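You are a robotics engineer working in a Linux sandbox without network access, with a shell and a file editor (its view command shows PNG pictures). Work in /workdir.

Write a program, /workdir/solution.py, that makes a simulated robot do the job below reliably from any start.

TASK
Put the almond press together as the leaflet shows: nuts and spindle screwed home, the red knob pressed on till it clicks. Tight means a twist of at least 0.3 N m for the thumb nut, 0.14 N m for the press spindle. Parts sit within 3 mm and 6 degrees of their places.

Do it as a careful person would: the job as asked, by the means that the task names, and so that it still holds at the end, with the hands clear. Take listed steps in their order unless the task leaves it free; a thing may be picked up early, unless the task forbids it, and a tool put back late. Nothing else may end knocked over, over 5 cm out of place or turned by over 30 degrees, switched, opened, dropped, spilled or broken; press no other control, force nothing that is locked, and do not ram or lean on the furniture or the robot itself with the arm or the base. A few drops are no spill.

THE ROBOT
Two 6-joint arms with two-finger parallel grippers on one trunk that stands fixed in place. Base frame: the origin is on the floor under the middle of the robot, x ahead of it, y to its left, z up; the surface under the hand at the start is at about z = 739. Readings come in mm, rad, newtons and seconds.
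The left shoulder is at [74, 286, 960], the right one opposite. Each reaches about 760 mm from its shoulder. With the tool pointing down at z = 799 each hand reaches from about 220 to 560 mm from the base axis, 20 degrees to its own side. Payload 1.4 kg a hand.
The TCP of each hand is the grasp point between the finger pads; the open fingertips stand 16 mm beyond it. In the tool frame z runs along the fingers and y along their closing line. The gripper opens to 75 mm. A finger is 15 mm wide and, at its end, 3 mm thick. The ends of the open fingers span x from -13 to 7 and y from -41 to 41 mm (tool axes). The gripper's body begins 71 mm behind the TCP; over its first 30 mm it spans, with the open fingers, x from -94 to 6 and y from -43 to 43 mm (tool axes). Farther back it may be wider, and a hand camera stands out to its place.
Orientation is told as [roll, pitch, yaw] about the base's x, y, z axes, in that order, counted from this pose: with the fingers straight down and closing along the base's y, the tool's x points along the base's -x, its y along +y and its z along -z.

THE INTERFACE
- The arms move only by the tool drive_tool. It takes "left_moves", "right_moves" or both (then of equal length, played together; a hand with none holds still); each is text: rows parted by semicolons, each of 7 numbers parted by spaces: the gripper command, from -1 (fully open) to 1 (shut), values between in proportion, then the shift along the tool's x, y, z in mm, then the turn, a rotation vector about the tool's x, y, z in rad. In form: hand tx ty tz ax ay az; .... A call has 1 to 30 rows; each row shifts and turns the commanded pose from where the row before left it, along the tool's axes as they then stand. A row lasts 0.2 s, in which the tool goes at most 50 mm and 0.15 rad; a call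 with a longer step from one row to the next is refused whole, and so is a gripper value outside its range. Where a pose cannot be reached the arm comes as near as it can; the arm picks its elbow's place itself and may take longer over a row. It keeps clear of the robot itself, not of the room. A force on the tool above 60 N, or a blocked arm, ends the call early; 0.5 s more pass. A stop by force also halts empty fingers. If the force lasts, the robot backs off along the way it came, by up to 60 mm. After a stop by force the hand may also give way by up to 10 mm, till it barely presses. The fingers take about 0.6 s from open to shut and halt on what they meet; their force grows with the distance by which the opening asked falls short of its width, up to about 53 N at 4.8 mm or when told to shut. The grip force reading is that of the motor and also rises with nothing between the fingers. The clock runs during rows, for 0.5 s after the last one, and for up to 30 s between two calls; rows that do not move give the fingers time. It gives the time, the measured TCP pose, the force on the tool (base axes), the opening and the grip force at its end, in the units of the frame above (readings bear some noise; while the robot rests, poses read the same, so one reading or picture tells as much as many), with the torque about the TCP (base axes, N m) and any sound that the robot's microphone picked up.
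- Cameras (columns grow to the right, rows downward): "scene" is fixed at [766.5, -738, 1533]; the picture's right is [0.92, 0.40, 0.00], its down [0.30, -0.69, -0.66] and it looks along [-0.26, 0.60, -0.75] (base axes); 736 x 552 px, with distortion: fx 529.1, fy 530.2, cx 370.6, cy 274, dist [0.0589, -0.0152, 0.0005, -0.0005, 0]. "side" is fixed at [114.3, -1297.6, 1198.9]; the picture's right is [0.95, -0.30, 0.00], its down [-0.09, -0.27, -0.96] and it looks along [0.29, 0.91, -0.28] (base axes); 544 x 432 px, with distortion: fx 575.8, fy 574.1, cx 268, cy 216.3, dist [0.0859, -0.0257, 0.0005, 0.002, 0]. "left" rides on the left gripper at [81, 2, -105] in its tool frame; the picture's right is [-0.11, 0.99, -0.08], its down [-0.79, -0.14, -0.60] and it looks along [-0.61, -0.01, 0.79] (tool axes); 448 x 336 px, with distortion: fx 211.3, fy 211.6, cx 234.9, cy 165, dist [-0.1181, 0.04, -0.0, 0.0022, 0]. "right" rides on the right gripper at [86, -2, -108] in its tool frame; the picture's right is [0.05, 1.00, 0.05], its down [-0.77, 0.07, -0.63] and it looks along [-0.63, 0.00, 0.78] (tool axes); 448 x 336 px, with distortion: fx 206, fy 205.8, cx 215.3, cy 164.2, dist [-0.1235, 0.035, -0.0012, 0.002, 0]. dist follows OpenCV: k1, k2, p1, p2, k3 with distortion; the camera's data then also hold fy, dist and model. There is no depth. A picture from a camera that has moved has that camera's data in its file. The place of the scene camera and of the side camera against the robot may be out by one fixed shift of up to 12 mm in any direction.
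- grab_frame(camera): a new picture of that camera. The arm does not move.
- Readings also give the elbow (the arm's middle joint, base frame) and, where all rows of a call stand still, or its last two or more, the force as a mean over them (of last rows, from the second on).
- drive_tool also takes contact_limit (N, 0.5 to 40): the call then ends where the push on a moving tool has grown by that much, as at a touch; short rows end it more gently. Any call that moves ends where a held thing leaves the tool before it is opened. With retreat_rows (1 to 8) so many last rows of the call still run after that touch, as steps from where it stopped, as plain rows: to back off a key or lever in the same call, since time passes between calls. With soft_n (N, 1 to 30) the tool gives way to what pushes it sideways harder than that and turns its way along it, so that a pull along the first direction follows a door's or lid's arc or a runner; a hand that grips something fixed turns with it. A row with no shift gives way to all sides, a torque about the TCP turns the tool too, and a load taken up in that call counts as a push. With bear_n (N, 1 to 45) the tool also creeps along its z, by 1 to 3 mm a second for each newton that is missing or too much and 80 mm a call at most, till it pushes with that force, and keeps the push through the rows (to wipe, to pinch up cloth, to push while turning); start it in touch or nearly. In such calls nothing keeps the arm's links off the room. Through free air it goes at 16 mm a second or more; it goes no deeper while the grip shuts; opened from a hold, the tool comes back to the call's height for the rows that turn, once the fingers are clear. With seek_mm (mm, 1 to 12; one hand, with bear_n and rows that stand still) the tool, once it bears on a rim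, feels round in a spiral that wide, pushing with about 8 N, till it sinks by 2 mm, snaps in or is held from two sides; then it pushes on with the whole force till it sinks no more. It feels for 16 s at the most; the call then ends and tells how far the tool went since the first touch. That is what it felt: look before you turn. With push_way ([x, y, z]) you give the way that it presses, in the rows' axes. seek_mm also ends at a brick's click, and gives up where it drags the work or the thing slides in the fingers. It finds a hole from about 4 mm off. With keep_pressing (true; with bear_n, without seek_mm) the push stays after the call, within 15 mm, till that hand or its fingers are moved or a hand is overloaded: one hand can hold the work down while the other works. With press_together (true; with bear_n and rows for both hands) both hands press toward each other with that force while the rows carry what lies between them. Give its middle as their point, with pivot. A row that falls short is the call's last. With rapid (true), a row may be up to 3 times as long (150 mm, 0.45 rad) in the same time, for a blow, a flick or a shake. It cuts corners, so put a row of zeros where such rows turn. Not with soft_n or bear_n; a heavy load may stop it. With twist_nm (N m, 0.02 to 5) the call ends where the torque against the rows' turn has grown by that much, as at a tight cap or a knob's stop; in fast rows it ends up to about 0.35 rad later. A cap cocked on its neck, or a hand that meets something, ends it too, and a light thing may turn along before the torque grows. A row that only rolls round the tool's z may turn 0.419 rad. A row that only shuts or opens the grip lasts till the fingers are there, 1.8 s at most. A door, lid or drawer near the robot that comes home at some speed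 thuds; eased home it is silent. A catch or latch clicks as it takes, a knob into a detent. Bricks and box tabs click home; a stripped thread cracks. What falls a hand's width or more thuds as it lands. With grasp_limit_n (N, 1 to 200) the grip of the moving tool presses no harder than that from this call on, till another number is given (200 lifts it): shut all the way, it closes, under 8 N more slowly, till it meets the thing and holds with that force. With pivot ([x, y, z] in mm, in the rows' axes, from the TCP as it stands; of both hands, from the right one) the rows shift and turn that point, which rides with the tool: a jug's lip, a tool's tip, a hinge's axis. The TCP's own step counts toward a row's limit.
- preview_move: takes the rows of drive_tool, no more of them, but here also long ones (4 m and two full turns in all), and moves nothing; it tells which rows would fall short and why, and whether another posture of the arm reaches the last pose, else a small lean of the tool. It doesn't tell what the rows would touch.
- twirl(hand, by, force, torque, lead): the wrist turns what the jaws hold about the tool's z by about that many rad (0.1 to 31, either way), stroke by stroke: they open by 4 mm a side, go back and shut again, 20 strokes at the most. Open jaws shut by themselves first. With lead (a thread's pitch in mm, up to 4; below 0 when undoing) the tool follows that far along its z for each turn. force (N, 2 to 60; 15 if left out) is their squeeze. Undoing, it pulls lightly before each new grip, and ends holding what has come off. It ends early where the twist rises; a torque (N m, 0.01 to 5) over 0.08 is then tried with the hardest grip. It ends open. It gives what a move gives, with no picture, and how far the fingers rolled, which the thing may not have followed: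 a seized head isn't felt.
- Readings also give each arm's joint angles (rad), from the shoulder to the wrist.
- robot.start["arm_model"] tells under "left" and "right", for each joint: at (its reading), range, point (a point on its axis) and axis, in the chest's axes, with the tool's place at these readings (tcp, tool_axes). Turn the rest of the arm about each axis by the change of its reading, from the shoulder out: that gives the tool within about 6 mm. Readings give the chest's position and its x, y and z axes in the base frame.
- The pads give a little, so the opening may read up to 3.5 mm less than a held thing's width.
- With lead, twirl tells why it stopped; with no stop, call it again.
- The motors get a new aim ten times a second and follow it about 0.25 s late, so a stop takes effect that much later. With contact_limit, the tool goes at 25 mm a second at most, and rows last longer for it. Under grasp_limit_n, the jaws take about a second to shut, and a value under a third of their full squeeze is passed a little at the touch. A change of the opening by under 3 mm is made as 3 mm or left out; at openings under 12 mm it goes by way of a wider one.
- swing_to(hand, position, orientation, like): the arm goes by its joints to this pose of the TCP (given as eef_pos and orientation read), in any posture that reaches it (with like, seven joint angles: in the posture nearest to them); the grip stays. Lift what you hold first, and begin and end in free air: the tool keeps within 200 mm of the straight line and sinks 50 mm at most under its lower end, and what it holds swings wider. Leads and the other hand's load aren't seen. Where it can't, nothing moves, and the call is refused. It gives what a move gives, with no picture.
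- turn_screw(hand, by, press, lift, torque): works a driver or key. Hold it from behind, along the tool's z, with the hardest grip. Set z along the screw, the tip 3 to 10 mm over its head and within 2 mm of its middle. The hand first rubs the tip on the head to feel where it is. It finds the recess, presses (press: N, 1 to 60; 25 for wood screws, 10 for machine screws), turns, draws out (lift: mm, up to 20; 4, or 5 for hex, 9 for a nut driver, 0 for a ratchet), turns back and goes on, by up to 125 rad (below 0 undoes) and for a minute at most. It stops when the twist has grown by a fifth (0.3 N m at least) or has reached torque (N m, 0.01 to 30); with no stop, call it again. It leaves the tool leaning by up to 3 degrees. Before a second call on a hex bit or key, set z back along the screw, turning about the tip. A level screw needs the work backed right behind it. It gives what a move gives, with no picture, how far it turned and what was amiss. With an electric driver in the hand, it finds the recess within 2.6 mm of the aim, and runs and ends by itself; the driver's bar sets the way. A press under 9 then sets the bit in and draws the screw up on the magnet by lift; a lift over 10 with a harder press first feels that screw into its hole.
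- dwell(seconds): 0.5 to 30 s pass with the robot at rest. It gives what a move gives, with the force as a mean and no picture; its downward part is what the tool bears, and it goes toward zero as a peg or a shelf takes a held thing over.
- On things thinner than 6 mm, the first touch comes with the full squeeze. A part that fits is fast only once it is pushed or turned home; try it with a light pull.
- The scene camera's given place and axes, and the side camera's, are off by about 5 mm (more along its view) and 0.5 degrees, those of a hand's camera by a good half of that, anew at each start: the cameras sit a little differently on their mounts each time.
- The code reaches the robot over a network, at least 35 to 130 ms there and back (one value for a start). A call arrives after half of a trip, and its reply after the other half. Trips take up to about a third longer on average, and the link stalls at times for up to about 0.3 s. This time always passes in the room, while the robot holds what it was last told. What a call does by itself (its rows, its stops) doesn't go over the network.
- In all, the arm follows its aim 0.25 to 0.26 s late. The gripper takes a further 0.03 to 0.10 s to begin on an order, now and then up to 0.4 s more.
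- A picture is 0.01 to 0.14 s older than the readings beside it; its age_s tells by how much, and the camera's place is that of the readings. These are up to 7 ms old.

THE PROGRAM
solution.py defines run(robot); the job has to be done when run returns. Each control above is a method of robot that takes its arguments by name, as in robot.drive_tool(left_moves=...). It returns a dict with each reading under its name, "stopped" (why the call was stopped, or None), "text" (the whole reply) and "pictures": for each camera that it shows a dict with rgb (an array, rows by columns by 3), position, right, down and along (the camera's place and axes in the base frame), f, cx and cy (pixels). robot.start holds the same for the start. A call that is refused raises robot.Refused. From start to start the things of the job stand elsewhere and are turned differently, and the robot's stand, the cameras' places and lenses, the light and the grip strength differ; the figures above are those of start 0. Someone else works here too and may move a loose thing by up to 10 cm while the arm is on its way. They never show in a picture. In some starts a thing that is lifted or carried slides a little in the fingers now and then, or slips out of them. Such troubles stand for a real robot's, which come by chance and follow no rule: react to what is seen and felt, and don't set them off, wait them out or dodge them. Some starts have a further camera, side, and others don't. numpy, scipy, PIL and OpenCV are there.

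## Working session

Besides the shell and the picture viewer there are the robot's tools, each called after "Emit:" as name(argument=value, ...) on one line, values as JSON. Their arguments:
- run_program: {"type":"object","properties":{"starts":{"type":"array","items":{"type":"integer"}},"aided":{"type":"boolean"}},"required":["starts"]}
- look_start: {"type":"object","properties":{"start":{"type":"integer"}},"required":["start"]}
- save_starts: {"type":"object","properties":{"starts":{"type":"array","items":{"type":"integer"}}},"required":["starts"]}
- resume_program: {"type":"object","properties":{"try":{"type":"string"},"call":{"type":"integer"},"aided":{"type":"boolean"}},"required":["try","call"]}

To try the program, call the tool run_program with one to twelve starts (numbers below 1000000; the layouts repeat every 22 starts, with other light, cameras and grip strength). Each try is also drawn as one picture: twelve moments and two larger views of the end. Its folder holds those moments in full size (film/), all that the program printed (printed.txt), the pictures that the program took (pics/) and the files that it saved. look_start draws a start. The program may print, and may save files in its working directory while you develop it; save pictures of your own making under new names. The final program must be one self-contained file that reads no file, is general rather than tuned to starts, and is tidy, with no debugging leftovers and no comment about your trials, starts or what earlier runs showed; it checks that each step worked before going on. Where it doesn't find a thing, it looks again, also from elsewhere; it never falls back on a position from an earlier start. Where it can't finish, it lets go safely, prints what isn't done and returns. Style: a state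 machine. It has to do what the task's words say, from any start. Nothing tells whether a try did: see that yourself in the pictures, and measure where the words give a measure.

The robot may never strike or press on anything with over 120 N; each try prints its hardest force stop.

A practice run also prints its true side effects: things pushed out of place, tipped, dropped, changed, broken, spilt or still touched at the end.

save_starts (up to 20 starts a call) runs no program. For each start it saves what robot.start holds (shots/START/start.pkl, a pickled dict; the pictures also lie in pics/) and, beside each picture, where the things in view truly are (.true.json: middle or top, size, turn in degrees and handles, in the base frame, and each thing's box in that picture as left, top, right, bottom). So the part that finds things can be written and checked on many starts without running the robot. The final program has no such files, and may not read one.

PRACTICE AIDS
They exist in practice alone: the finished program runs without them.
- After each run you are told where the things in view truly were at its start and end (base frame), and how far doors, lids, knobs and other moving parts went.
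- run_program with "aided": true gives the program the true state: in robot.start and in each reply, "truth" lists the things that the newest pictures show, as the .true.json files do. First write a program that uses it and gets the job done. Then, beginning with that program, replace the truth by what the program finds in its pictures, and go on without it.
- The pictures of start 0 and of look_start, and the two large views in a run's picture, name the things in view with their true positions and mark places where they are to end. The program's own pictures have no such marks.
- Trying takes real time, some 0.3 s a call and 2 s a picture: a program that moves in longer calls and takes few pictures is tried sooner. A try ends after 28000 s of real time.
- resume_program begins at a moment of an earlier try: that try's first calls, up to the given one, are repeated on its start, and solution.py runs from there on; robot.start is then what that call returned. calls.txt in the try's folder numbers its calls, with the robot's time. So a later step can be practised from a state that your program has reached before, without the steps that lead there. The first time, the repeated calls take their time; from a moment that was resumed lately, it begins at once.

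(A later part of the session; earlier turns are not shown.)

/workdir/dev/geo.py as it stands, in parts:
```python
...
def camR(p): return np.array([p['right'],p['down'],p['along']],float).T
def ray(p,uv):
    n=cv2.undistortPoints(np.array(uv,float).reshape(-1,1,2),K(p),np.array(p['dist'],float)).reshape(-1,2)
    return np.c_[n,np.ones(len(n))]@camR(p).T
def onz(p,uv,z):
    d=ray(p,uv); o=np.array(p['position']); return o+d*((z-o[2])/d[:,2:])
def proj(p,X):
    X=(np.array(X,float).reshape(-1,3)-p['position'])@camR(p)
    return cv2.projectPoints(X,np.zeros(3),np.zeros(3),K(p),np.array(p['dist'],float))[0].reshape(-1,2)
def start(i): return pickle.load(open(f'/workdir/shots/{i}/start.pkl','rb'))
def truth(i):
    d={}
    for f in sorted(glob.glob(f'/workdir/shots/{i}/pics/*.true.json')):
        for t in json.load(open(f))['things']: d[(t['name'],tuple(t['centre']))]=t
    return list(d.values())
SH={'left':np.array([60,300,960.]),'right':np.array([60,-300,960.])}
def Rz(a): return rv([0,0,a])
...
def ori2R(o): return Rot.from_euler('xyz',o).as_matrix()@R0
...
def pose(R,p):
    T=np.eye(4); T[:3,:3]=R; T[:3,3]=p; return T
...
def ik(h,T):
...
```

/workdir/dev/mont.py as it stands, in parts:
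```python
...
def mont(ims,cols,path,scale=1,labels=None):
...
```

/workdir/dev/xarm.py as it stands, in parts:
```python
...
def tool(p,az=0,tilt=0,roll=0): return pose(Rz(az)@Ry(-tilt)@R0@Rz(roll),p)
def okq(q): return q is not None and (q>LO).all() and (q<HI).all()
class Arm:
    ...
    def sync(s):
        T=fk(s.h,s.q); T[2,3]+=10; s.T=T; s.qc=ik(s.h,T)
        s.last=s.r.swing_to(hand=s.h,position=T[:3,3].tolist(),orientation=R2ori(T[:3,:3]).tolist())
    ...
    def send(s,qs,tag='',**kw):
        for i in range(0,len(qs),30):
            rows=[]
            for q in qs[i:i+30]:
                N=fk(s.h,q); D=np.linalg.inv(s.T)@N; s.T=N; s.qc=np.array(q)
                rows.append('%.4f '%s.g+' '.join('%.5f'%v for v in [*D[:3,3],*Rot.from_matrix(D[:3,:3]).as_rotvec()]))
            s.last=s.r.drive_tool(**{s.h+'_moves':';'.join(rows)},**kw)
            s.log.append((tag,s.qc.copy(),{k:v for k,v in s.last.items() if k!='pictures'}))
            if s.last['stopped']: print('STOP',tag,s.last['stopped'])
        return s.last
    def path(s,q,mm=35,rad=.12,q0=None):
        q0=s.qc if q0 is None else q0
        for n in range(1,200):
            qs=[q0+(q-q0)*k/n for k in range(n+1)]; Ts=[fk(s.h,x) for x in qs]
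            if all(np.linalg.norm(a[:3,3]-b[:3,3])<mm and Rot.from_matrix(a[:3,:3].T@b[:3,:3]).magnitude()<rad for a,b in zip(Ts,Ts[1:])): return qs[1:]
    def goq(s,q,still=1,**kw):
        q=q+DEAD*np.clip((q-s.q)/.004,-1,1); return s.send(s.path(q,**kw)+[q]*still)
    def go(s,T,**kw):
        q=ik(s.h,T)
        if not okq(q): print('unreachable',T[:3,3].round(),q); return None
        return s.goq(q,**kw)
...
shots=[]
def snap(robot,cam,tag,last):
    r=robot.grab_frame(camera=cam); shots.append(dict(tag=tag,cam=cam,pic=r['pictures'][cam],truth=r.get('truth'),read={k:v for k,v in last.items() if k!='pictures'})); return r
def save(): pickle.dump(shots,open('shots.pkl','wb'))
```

View /workdir/v/a.png

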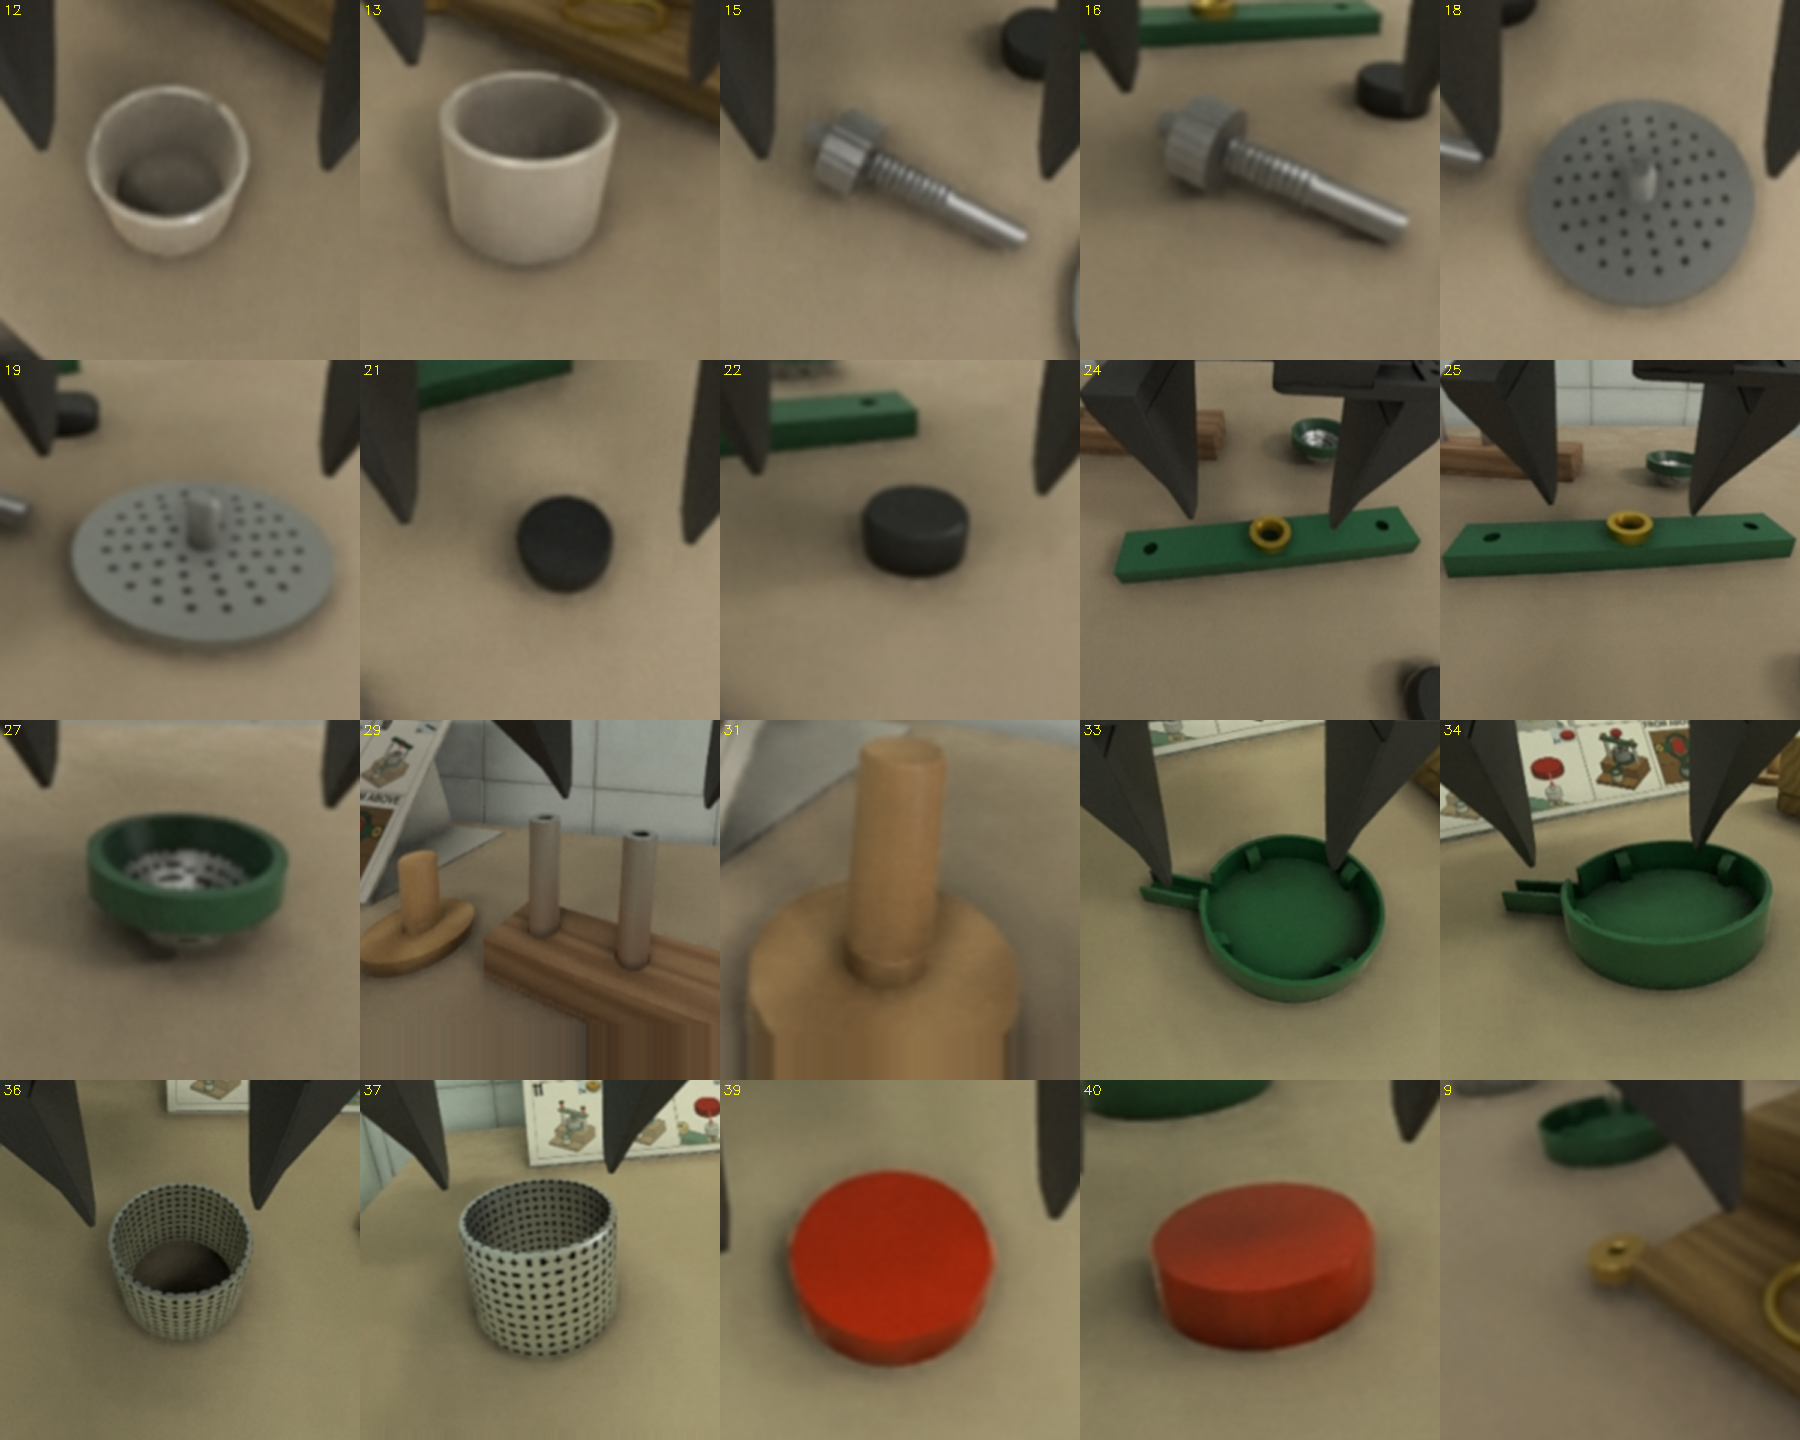

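```bash
cd /workdir; cat > /tmp/m.py <<'E'
import sys; sys.path.insert(0,'dev')
from geo import *; from mont import *
S=pickle.load(open('runs/004_start11/shots.pkl','rb'))
b=[41,47,49,42,48]
mont([S[i]['pic']['rgb'][::-1,::-1] if S[i]['cam']!='side' else S[i]['pic']['rgb'][:336,:448] for i in b],3,'v/a.png',1.3,b)
E
python3 /tmp/m.py
```

```text
(no output)
```

View /workdir/v/a.png

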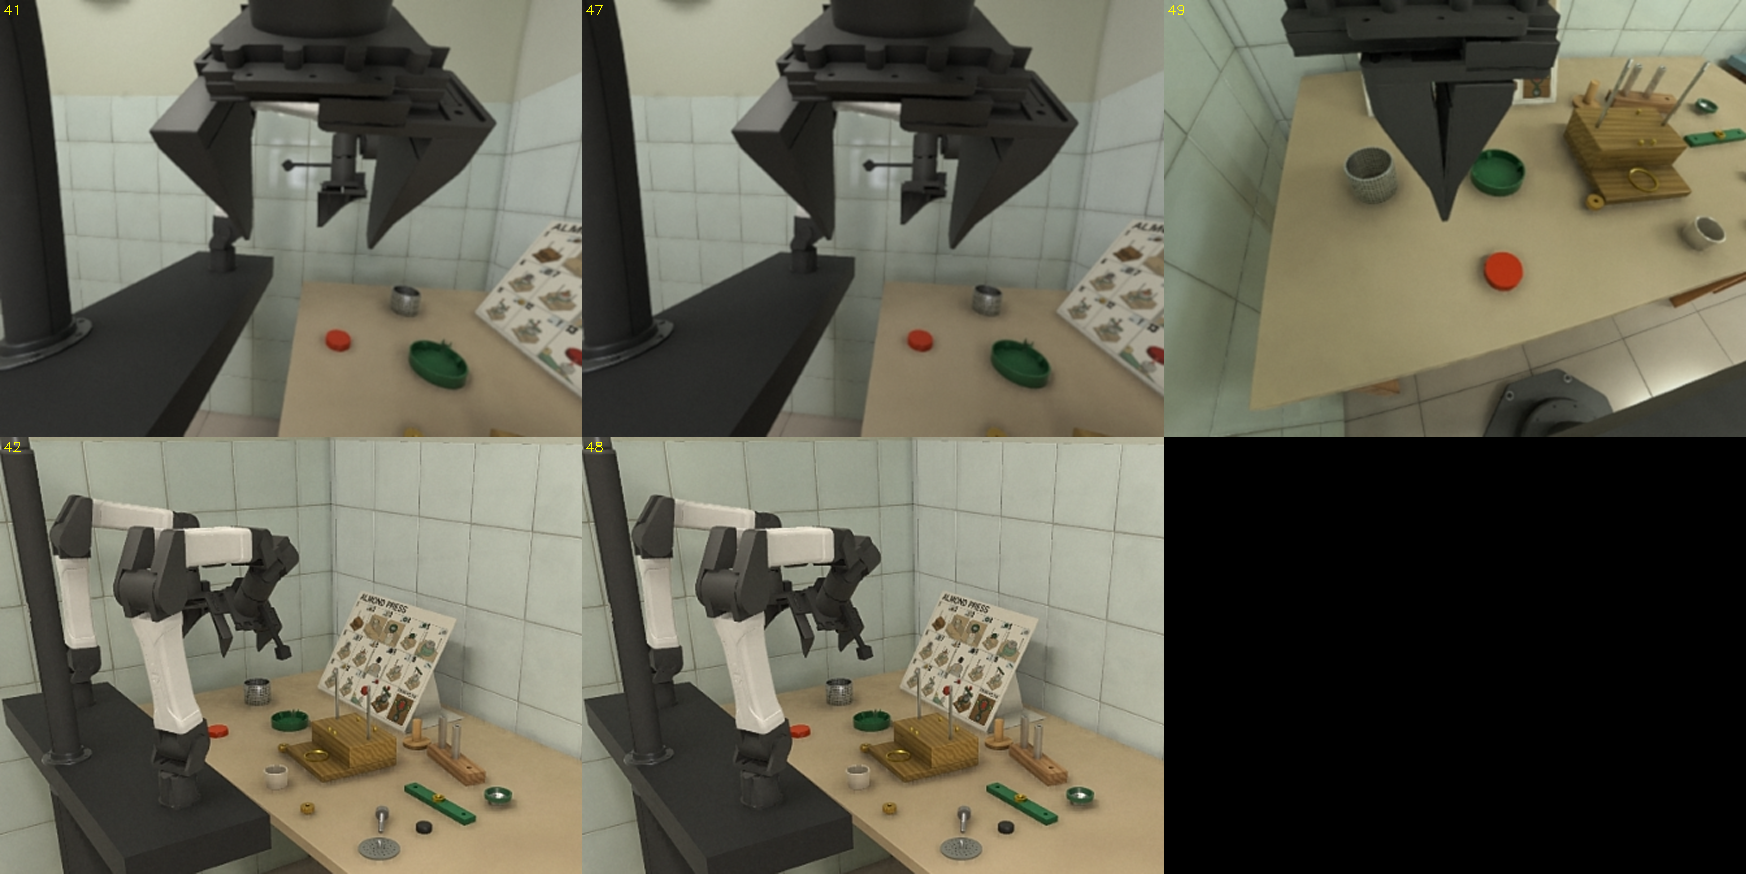

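```bash
cd /workdir; cat > /tmp/m.py <<'E'
import sys; sys.path.insert(0,'dev')
from geo import *; from mont import *
S=pickle.load(open('runs/004_start11/shots.pkl','rb'))
def z(im,x0,y0,w,h,k):
    im=(255*(im[y0:y0+h,x0:x0+w]/255.)**.55).astype(np.uint8); im=cv2.resize(im,None,fx=k,fy=k,interpolation=cv2.INTER_CUBIC)
    for x in range(-(-x0//20)*20,x0+w,20):
        cv2.putText(im,str(x),(int((x-x0+.5)*k)-12,12),0,.4,(255,0,0))
        for y in range(-(-y0//20)*20,y0+h,20):
            cv2.circle(im,(int((x-x0+.5)*k),int((y-y0+.5)*k)),1,(255,0,0),-1); cv2.putText(im,str(y),(0,int((y-y0+.5)*k)+4),0,.4,(255,0,0))
    return im
mont([z(S[43]['pic']['rgb'],80,140,320,196,3),z(S[49]['pic']['rgb'],80,140,320,196,3),z(S[41]['pic']['rgb'],140,145,106,98,6),z(start(12)['pictures']['scene']['rgb'],110,90,200,130,4.5)],2,'v/a.png')
s=S[43]; T=pose(ori2R(s['read']['left_orientation']),s['read']['left_eef_pos']); print(np.linalg.inv(T)@pose(camR(s['pic']),s['pic']['position']))
E
python3 /tmp/m.py
```

```text
[[-1.47776107e-01 -8.16310967e-01 -5.58356883e-01  8.70810258e+01]
 [ 9.87811448e-01 -9.41932216e-02 -1.23757912e-01  9.79276179e+00]
 [ 4.84757185e-02 -5.69889526e-01  8.20354125e-01 -1.09280633e+02]
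 [ 0.00000000e+00  0.00000000e+00  0.00000000e+00  1.00000000e+00]]
```

View /workdir/v/a.png

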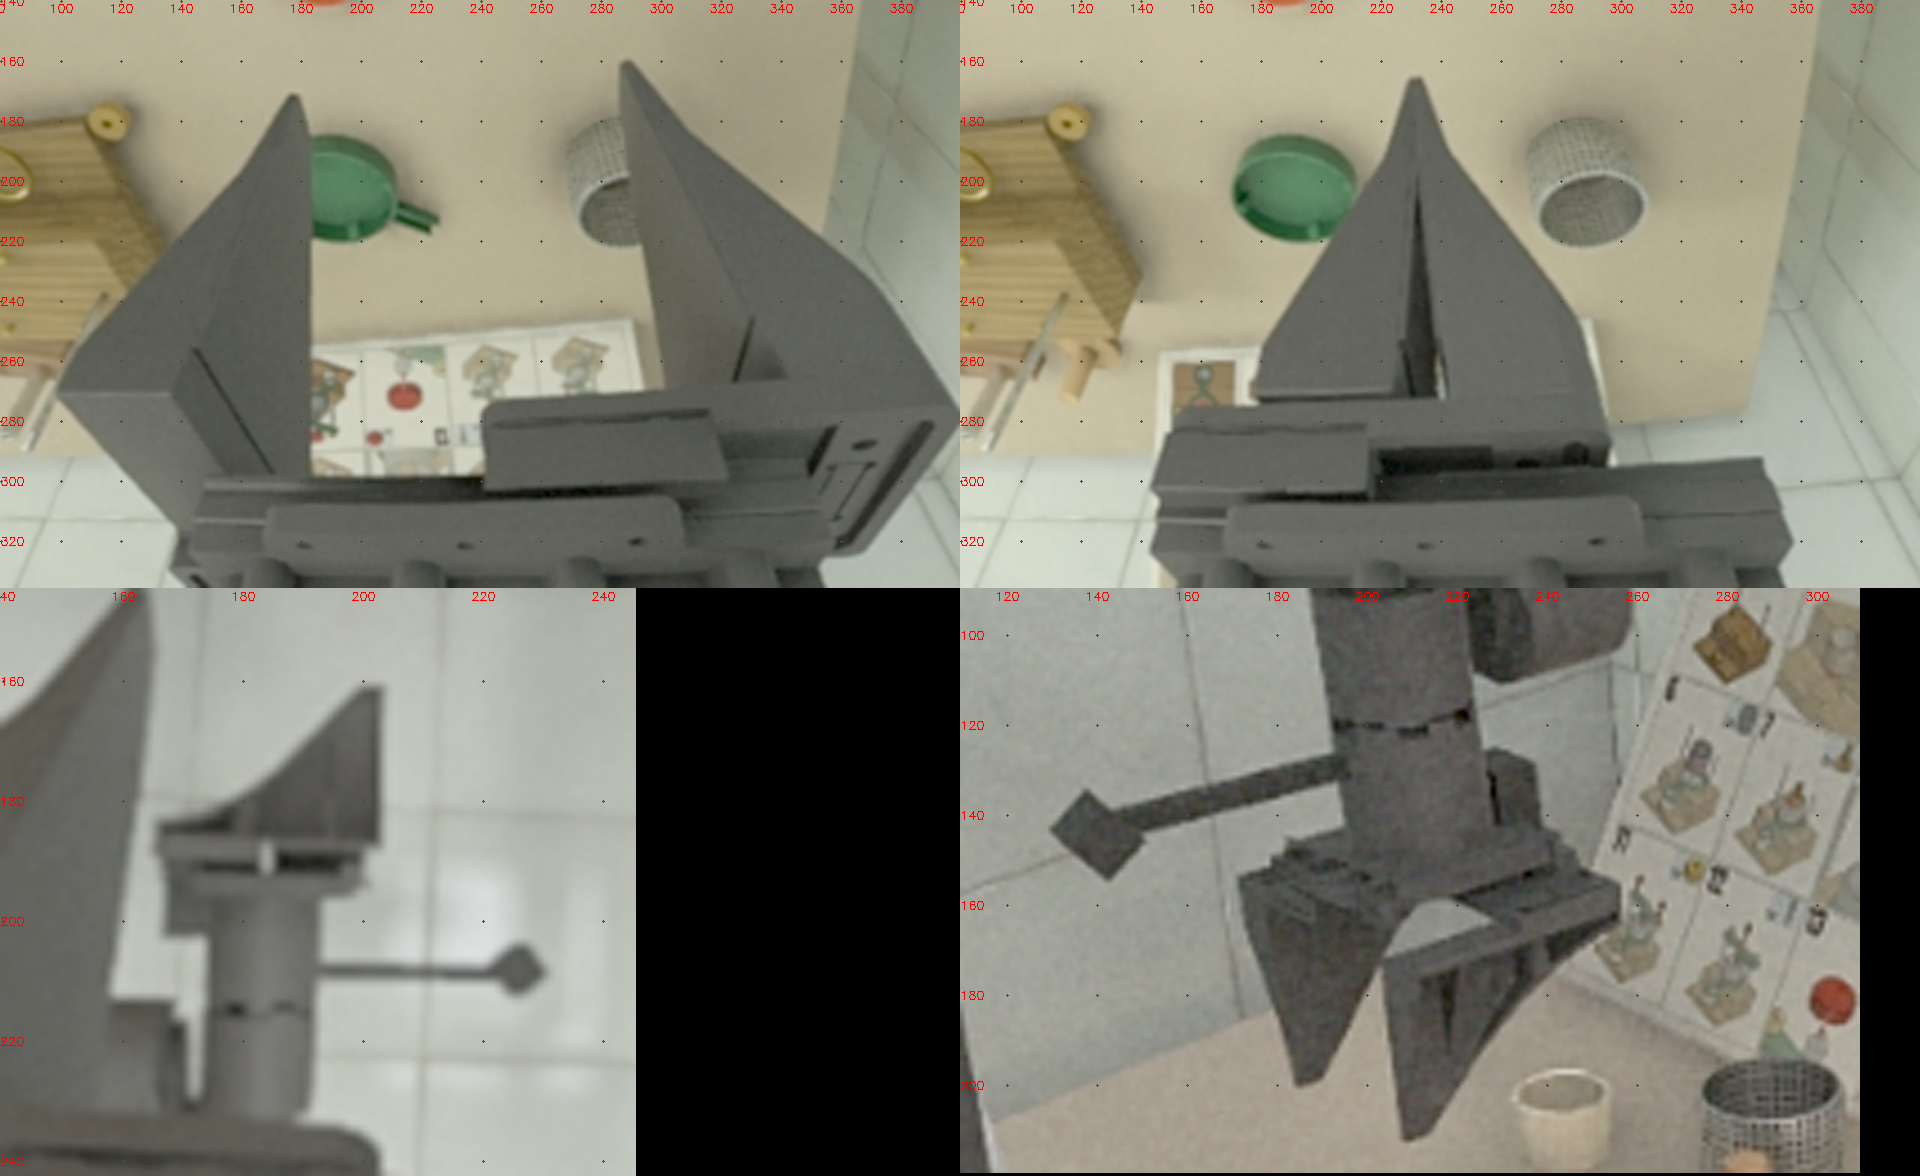

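```bash
cd /workdir; cat > /tmp/m.py <<'E'
import sys; sys.path.insert(0,'dev')
from geo import *; from mont import *
np.set_printoptions(precision=1,suppress=True,linewidth=200)
S=pickle.load(open('runs/004_start11/shots.pkl','rb'))
s=S[43]; T=pose(ori2R(s['read']['left_orientation']),s['read']['left_eef_pos']); C=np.linalg.inv(T)@pose(camR(s['pic']),s['pic']['position'])
p=dict(s['pic'],position=C[:3,3],right=C[:3,0],down=C[:3,1],along=C[:3,2])
def tri(a,b,sg):
    A=[];B=[]
    for uv,o in((a,C[:3,3]-[0,37.5*sg,0]),(b,C[:3,3])):
        d=ray(p,uv)[0]; d/=np.linalg.norm(d); M=np.eye(3)-np.outer(d,d); A.append(M);B.append(M@o)
    return np.linalg.lstsq(np.vstack(A),np.hstack(B),rcond=None)[0]
print(tri((176.3,171),(230,165.5),-1),tri((160,198),(221,194),-1),tri((99,271),(178,270),-1),tri((290,160),(233.3,165.3),1),tri((309,184),(243,191),1),tri((367,231),(286,246),1),tri((399,274),(296,286),1))
def pl(uv,ax,v):
    d=ray(p,uv); return C[:3,3]+d*((v-C[ax,3])/d[:,ax:ax+1])
print(pl([(176,171),(179,171),(160,198),(103,261),(99,271),(137,270),(287,160),(290,160),(309,184),(367,231),(399,274),(243,273),(148,300)],0,5))
print(pl([(180,174),(183,186),(183,240),(183,298)],1,-37.5),pl([(286,164),(287,175),(293,220),(301,270)],1,37.5))
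ims=[]
for i in(8,1,15,11):
    s=start(i);t=[t for t in truth(i) if t['name']=='press base'][0]; k=(t['size'][0]+t['size'][2])/392
    B=pose(Rz(np.radians(t['yaw']))*k,[*t['centre'][:2],t['foot_top_z'][0]]); p=s['pictures']['scene']
    c=proj(p,[*t['centre'][:2],t['foot_top_z'][0]+70])[0].astype(int); w=110; z=4
    im=cv2.resize(p['rgb'][c[1]-w:c[1]+w,c[0]-w:c[0]+w],None,fx=z,fy=z,interpolation=cv2.INTER_CUBIC)
    P=[(x,y,h) for x in(-96,96) for y,h in((-96,0),(-96,14),(-24,14),(-24,70),(96,70),(96,0))]+[(x,36,h) for x in(-74,74) for h in(70,200)]+[(28*np.cos(a),-54+28*np.sin(a),16) for a in np.arange(12)*np.pi/6]
    for u in (proj(p,np.array(P)@B[:3,:3].T+B[:3,3])-c+w+.5)*z: cv2.circle(im,tuple(u.astype(int)),2,(0,255,255),-1)
    ims.append(im)
mont(ims,2,'v/a.png',.8)
E
python3 /tmp/m.py
```

```text
[ 8.4  1.2 11.3] [  6.3  -4.4 -14.3] [  6.9 -20.9 -62.2] [ 7.9  3.4 11.9] [  6.4   8.4 -13.3] [  2.1  25.7 -47.2] [  6.1  25.2 -69. ]
[[  5.  -38.4  16.3]
 [  5.  -36.1  15.9]
 [  5.  -42.8 -12.4]
 [  5.  -60.4 -56. ]
 [  5.  -59.9 -61.3]
 [  5.  -40.8 -60.7]
 [  5.   40.   16.5]
 [  5.   42.   16.1]
 [  5.   46.7 -11. ]
 [  5.   61.9 -47.1]
 [  5.   63.6 -67.6]
 [  5.    5.9 -63.1]
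 [  5.  -31.5 -73.7]]
[[ -0.4 -37.5  19.9]
 [-11.  -37.5  18.6]
 [-34.5 -37.5 -14.2]
 [-55.7 -37.5 -45.7]] [[  7.4  37.5   8.2]
 [  1.5  37.5   4.2]
 [-17.8  37.5 -17. ]
 [-33.   37.5 -41.8]]
```

View /workdir/v/a.png

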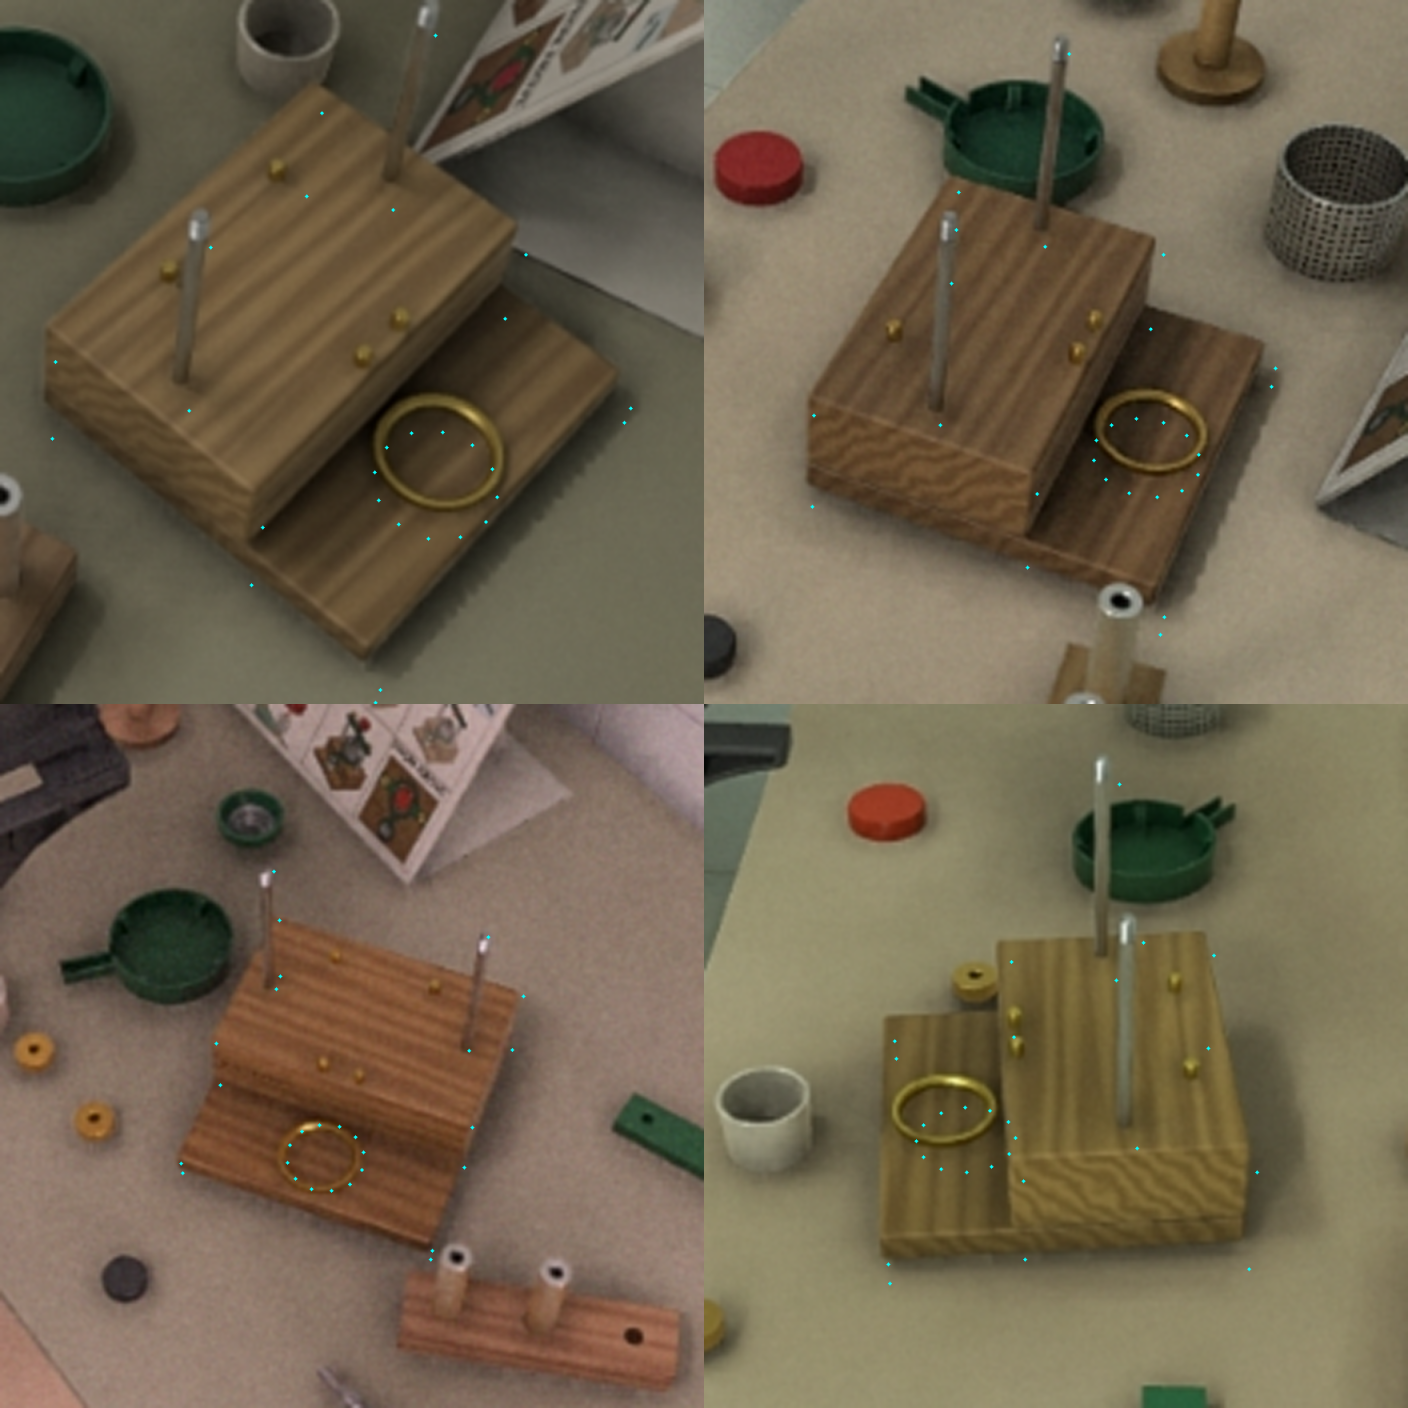

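```bash
cd /workdir; cat > solution.py <<'E'
import sys,time; sys.path.insert(0,'/workdir/dev')
from xarm import *
def run(robot):
    t0=time.time()
    L,R=Arm(robot,'left'),Arm(robot,'right'); L.sync(); R.sync()
    tr={}
    def note(r):
        for t in r['truth']: tr[(t['name'],tuple(t['centre']))]=t
    note(robot.start)
    def polar(A,az,r,z,tilt,roll=0): return tool(SH[A.h]+[r*np.cos(az),r*np.sin(az),z-960],az,tilt,roll)
    for k,(az,r,z,tilt) in enumerate([(1.1,230,1000,0),(.3,230,1000,0),(-.6,230,1000,0),(-.4,370,1050,.4),(.25,370,1050,.4),(.8,370,1050,.4)]):
        for A,sg in((L,1),(R,-1)): A.go(polar(A,sg*az,r,z,tilt),still=2)
        for c in('left','right')+(('scene',) if k in(0,2,5) else ()): note(snap(robot,c,'survey',R.last))
        if k==0 and 'side' in robot.start['pictures']: note(snap(robot,'side','survey',R.last))
    th=list(tr.values()); base=[t for t in th if t['name']=='press base'][0]; z0=base['foot_top_z'][0]; bc=np.array(base['centre'])
    rng=np.random.default_rng(int(bc[0]))
    for A in(L,R):
        n=0
        for it in range(3000):
            p=np.array([rng.uniform(230,500),SH[A.h][1]+rng.uniform(-330,200)*np.sign(SH[A.h][1]),z0+rng.uniform(255,290)])
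            T=tool(p,A.az(p)+rng.uniform(-1.5,1.5),rng.choice([0,rng.uniform(0,.7)]),rng.uniform(-.3,.3))
            q=ik(A.h,T)
            if not okq(q) or np.linalg.norm(p-A.P[:3,3])>250: continue
            A.go(T,still=3); snap(robot,A.h,'rand',A.last); shots[-1]['qc']=A.qc; n+=1
            if n%4==0:
                d=rng.choice([-1,1],6)*.03
                for sg in(1,-1):
                    A.goq(q+sg*d); A.goq(q,still=3); snap(robot,A.h,'rep',A.last); shots[-1]['qc']=A.qc
            if n==12: break
        for t in th:
            c=np.array(t['centre']); d=np.hypot(*(c-SH[A.h])[:2]); top=t['foot_top_z'][1]
            if d>480 or d<260 or np.hypot(*(c-bc)[:2])<190 or t['name']=='spindle holder': continue
            if t['name']!='spacer tube' and any(np.hypot(*(c-u['centre'])[:2])<130 for u in th if u['name']=='spacer tube'): continue
            up=tool([c[0],c[1],z0+255],A.az(c),.35)
            if not A.go(up): continue
            for tilt,dz in((0.05,60),(.6,30)):
                if A.go(tool([c[0],c[1],top+dz],A.az(c),tilt),still=3): snap(robot,A.h,t['name'],A.last); shots[-1]['qc']=A.qc
            A.go(up)
        A.go(polar(A,np.sign(SH[A.h][1])*.5,250,1010,0.2))
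    for s in shots: s['truth']=th
    save(); print('real',t0%10000,time.time()%10000,len(shots),len(th))
E
```

```text
(no output)
```

Emit:
run_program(starts=[26,9,13,18], aided=true)

```text
start 26: the program ran to its end; ended at 238 s after 170 calls; force stops 0; side effects: none; picture: runs/005_start26/film.png
truly, at the start (base frame, mm): press base middle [508.0, 49.0, 836.0], turned -89.0 degrees; catch cup middle [565.0, 258.0, 756.0], turned 115.0 degrees; cup strainer middle [285.0, 363.0, 750.0], turned -156.0 degrees; drip pan middle [522.0, 390.0, 749.0], turned -87.0 degrees; sieve plate middle [332.0, 118.0, 747.0], turned 99.0 degrees; pulp basket middle [417.0, 273.0, 766.0], turned -117.0 degrees; press ram middle [433.0, 511.0, 770.0], turned 76.0 degrees; thrust cap middle [440.0, -295.0, 744.0], turned 170.0 degrees; press yoke middle [351.0, -349.0, 747.0], turned 155.0 degrees; spacer tube middle [445.0, -136.0, 792.0], turned 146.0 degrees; spacer tube middle [478.0, -188.0, 792.0], turned 117.0 degrees; press spindle middle [683.0, -140.0, 748.0], turned -73.0 degrees; press knob middle [262.0, -38.0, 745.0], turned -22.0 degrees; thumb nut middle [346.0, -242.0, 745.0], turned 110.0 degrees; thumb nut middle [396.0, -95.0, 745.0], turned -117.0 degrees; spindle holder middle [478.0, -188.0, 752.0], turned -58.0 degrees
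truly, at the end (base frame, mm): press base middle [508.0, 49.0, 836.0], turned -89.0 degrees; catch cup middle [565.0, 258.0, 756.0], turned 115.0 degrees; cup strainer middle [285.0, 363.0, 750.0], turned -156.0 degrees; drip pan middle [528.0, 390.0, 749.0], turned -88.0 degrees; sieve plate middle [332.0, 118.0, 747.0], turned 99.0 degrees; pulp basket middle [418.0, 273.0, 766.0], turned -118.0 degrees; press ram middle [519.0, 518.0, 770.0], turned 70.0 degrees; thrust cap middle [440.0, -295.0, 744.0], turned 170.0 degrees; press yoke middle [351.0, -349.0, 747.0], turned 155.0 degrees; spacer tube middle [445.0, -136.0, 792.0], turned 146.0 degrees; spacer tube middle [478.0, -188.0, 792.0], turned 117.0 degrees; press spindle middle [683.0, -140.0, 748.0], turned -73.0 degrees; press knob middle [262.0, -38.0, 745.0], turned -22.0 degrees; thumb nut middle [346.0, -242.0, 745.0], turned 110.0 degrees; thumb nut middle [396.0, -95.0, 745.0], turned -117.0 degrees; spindle holder middle [478.0, -188.0, 752.0], turned -58.0 degrees
real 7830.494575023651 7980.070343017578 70 16

start 9: the program ran to its end; ended at 223 s after 164 calls; force stops 0; side effects: none; picture: runs/005_start9/film.png
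truly, at the start (base frame, mm): press base middle [457.0, 120.0, 835.0], turned -24.0 degrees; catch cup middle [671.0, 268.0, 755.0], turned -177.0 degrees; cup strainer middle [578.0, 31.0, 750.0], turned 22.0 degrees; drip pan middle [568.0, 340.0, 749.0], turned 84.0 degrees; sieve plate middle [427.0, 485.0, 747.0], turned -22.0 degrees; pulp basket middle [321.0, 185.0, 765.0], turned 167.0 degrees; press ram middle [418.0, 598.0, 769.0], turned -12.0 degrees; thrust cap middle [274.0, 51.0, 744.0], turned 140.0 degrees; press yoke middle [364.0, -396.0, 747.0], turned -139.0 degrees; spacer tube middle [523.0, -74.0, 791.0], turned -64.0 degrees; spacer tube middle [482.0, -120.0, 791.0], turned 162.0 degrees; press spindle middle [486.0, -265.0, 748.0], turned 23.0 degrees; press knob middle [573.0, -228.0, 745.0], turned 10.0 degrees; thumb nut middle [333.0, -223.0, 745.0], turned 153.0 degrees; thumb nut middle [689.0, 406.0, 745.0], turned -98.0 degrees; spindle holder middle [482.0, -120.0, 751.0], turned -132.0 degrees
truly, at the end (base frame, mm): press base middle [457.0, 120.0, 835.0], turned -24.0 degrees; catch cup middle [671.0, 268.0, 755.0], turned -177.0 degrees; cup strainer middle [578.0, 31.0, 750.0], turned 22.0 degrees; drip pan middle [568.0, 340.0, 749.0], turned 84.0 degrees; sieve plate middle [427.0, 485.0, 747.0], turned -22.0 degrees; pulp basket middle [321.0, 185.0, 765.0], turned 167.0 degrees; press ram middle [418.0, 598.0, 769.0], turned -12.0 degrees; thrust cap middle [274.0, 51.0, 744.0], turned 140.0 degrees; press yoke middle [364.0, -396.0, 747.0], turned -139.0 degrees; spacer tube middle [523.0, -74.0, 791.0], turned -64.0 degrees; spacer tube middle [482.0, -120.0, 791.0], turned 162.0 degrees; press spindle middle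 [486.0, -265.0, 748.0], turned 23.0 degrees; press knob middle [573.0, -228.0, 745.0], turned 10.0 degrees; thumb nut middle [333.0, -223.0, 745.0], turned 153.0 degrees; thumb nut middle [689.0, 406.0, 745.0], turned -98.0 degrees; spindle holder middle [482.0, -120.0, 751.0], turned -132.0 degrees
real 7814.761785507202 7957.277943611145 68 16

start 13: the program ran to its end; ended at 255 s after 171 calls; force stops 0; side effects: none; picture: runs/005_start13/film.png
truly, at the start (base frame, mm): press base middle [516.0, 257.0, 841.0], turned 8.0 degrees; catch cup middle [258.0, 151.0, 759.0], turned 2.0 degrees; cup strainer middle [165.0, 466.0, 753.0], turned -96.0 degrees; drip pan middle [503.0, 455.0, 752.0], turned -122.0 degrees; sieve plate middle [516.0, -200.0, 750.0], turned -147.0 degrees; pulp basket middle [292.0, 511.0, 769.0], turned -119.0 degrees; press ram middle [283.0, 334.0, 773.0], turned 155.0 degrees; thrust cap middle [306.0, 249.0, 747.0], turned 7.0 degrees; press yoke middle [378.0, 118.0, 750.0], turned -92.0 degrees; spacer tube middle [627.0, 14.0, 796.0], turned -58.0 degrees; spacer tube middle [613.0, -47.0, 796.0], turned 98.0 degrees; press spindle middle [485.0, -105.0, 751.0], turned -78.0 degrees; press knob middle [389.0, 667.0, 748.0], turned 100.0 degrees; thumb nut middle [292.0, 93.0, 748.0], turned -61.0 degrees; thumb nut middle [307.0, -24.0, 748.0], turned 70.0 degrees; spindle holder middle [613.0, -47.0, 755.0], turned -104.0 degrees
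truly, at the end (base frame, mm): press base middle [516.0, 257.0, 841.0], turned 8.0 degrees; catch cup middle [258.0, 151.0, 759.0], turned 2.0 degrees; cup strainer middle [165.0, 466.0, 753.0], turned -96.0 degrees; drip pan middle [503.0, 455.0, 752.0], turned -122.0 degrees; sieve plate middle [516.0, -200.0, 750.0], turned -147.0 degrees; pulp basket middle [292.0, 511.0, 769.0], turned -119.0 degrees; press ram middle [283.0, 334.0, 773.0], turned 155.0 degrees; thrust cap middle [306.0, 249.0, 747.0], turned 7.0 degrees; press yoke middle [378.0, 118.0, 750.0], turned -92.0 degrees; spacer tube middle [627.0, 14.0, 796.0], turned -58.0 degrees; spacer tube middle [613.0, -47.0, 796.0], turned 98.0 degrees; press spindle middle [485.0, -105.0, 751.0], turned -78.0 degrees; press knob middle [389.0, 667.0, 748.0], turned 100.0 degrees; thumb nut middle [292.0, 93.0, 748.0], turned -61.0 degrees; thumb nut middle [307.0, -24.0, 748.0], turned 70.0 degrees
real 7814.328615903854 7974.1469786167145 70 17

start 18: the program ran to its end; ended at 212 s after 158 calls; force stops 0; side effects: none; picture: runs/005_start18/film.png
truly, at the start (base frame, mm): press base middle [392.0, -71.0, 831.0], turned -172.0 degrees; catch cup middle [240.0, 127.0, 751.0], turned 77.0 degrees; cup strainer middle [234.0, -32.0, 745.0], turned 32.0 degrees; drip pan middle [572.0, 56.0, 744.0], turned -169.0 degrees; sieve plate middle [314.0, 350.0, 743.0], turned -144.0 degrees; pulp basket middle [345.0, -304.0, 761.0], turned 71.0 degrees; press ram middle [489.0, 181.0, 765.0], turned 21.0 degrees; thrust cap middle [527.0, -553.0, 740.0], turned 36.0 degrees; press yoke middle [414.0, -475.0, 743.0], turned 95.0 degrees; spacer tube middle [637.0, -384.0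, 787.0], turned -27.0 degrees; spacer tube middle [631.0, -444.0, 787.0], turned 8.0 degrees; press spindle middle [354.0, -520.0, 744.0], turned -159.0 degrees; press knob middle [506.0, -321.0, 741.0], turned 103.0 degrees; thumb nut middle [477.0, -201.0, 741.0], turned 69.0 degrees; thumb nut middle [431.0, -604.0, 741.0], turned -147.0 degrees
truly, at the end (base frame, mm): press base middle [392.0, -71.0, 831.0], turned -172.0 degrees; catch cup middle [240.0, 127.0, 751.0], turned 77.0 degrees; cup strainer middle [234.0, -32.0, 745.0], turned 32.0 degrees; drip pan middle [572.0, 56.0, 744.0], turned -169.0 degrees; sieve plate middle [314.0, 350.0, 743.0], turned -144.0 degrees; pulp basket middle [345.0, -304.0, 761.0], turned 71.0 degrees; press ram middle [489.0, 181.0, 765.0], turned 21.0 degrees; thrust cap middle [527.0, -553.0, 740.0], turned 36.0 degrees; press yoke middle [468.0, -465.0, 743.0], turned 95.0 degrees; spacer tube middle [637.0, -384.0, 787.0], turned -27.0 degrees; spacer tube middle [631.0, -444.0, 787.0], turned 8.0 degrees; press spindle middle [354.0, -520.0, 744.0], turned -159.0 degrees; press knob middle [506.0, -321.0, 741.0], turned 103.0 degrees; thumb nut middle [477.0, -201.0, 741.0], turned 69.0 degrees; thumb nut middle [431.0, -604.0, 741.0], turned -147.0 degrees; spindle holder middle [631.0, -444.0, 747.0], turned -96.0 degrees
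real 7815.171415090561 7951.785518169403 66 17
```

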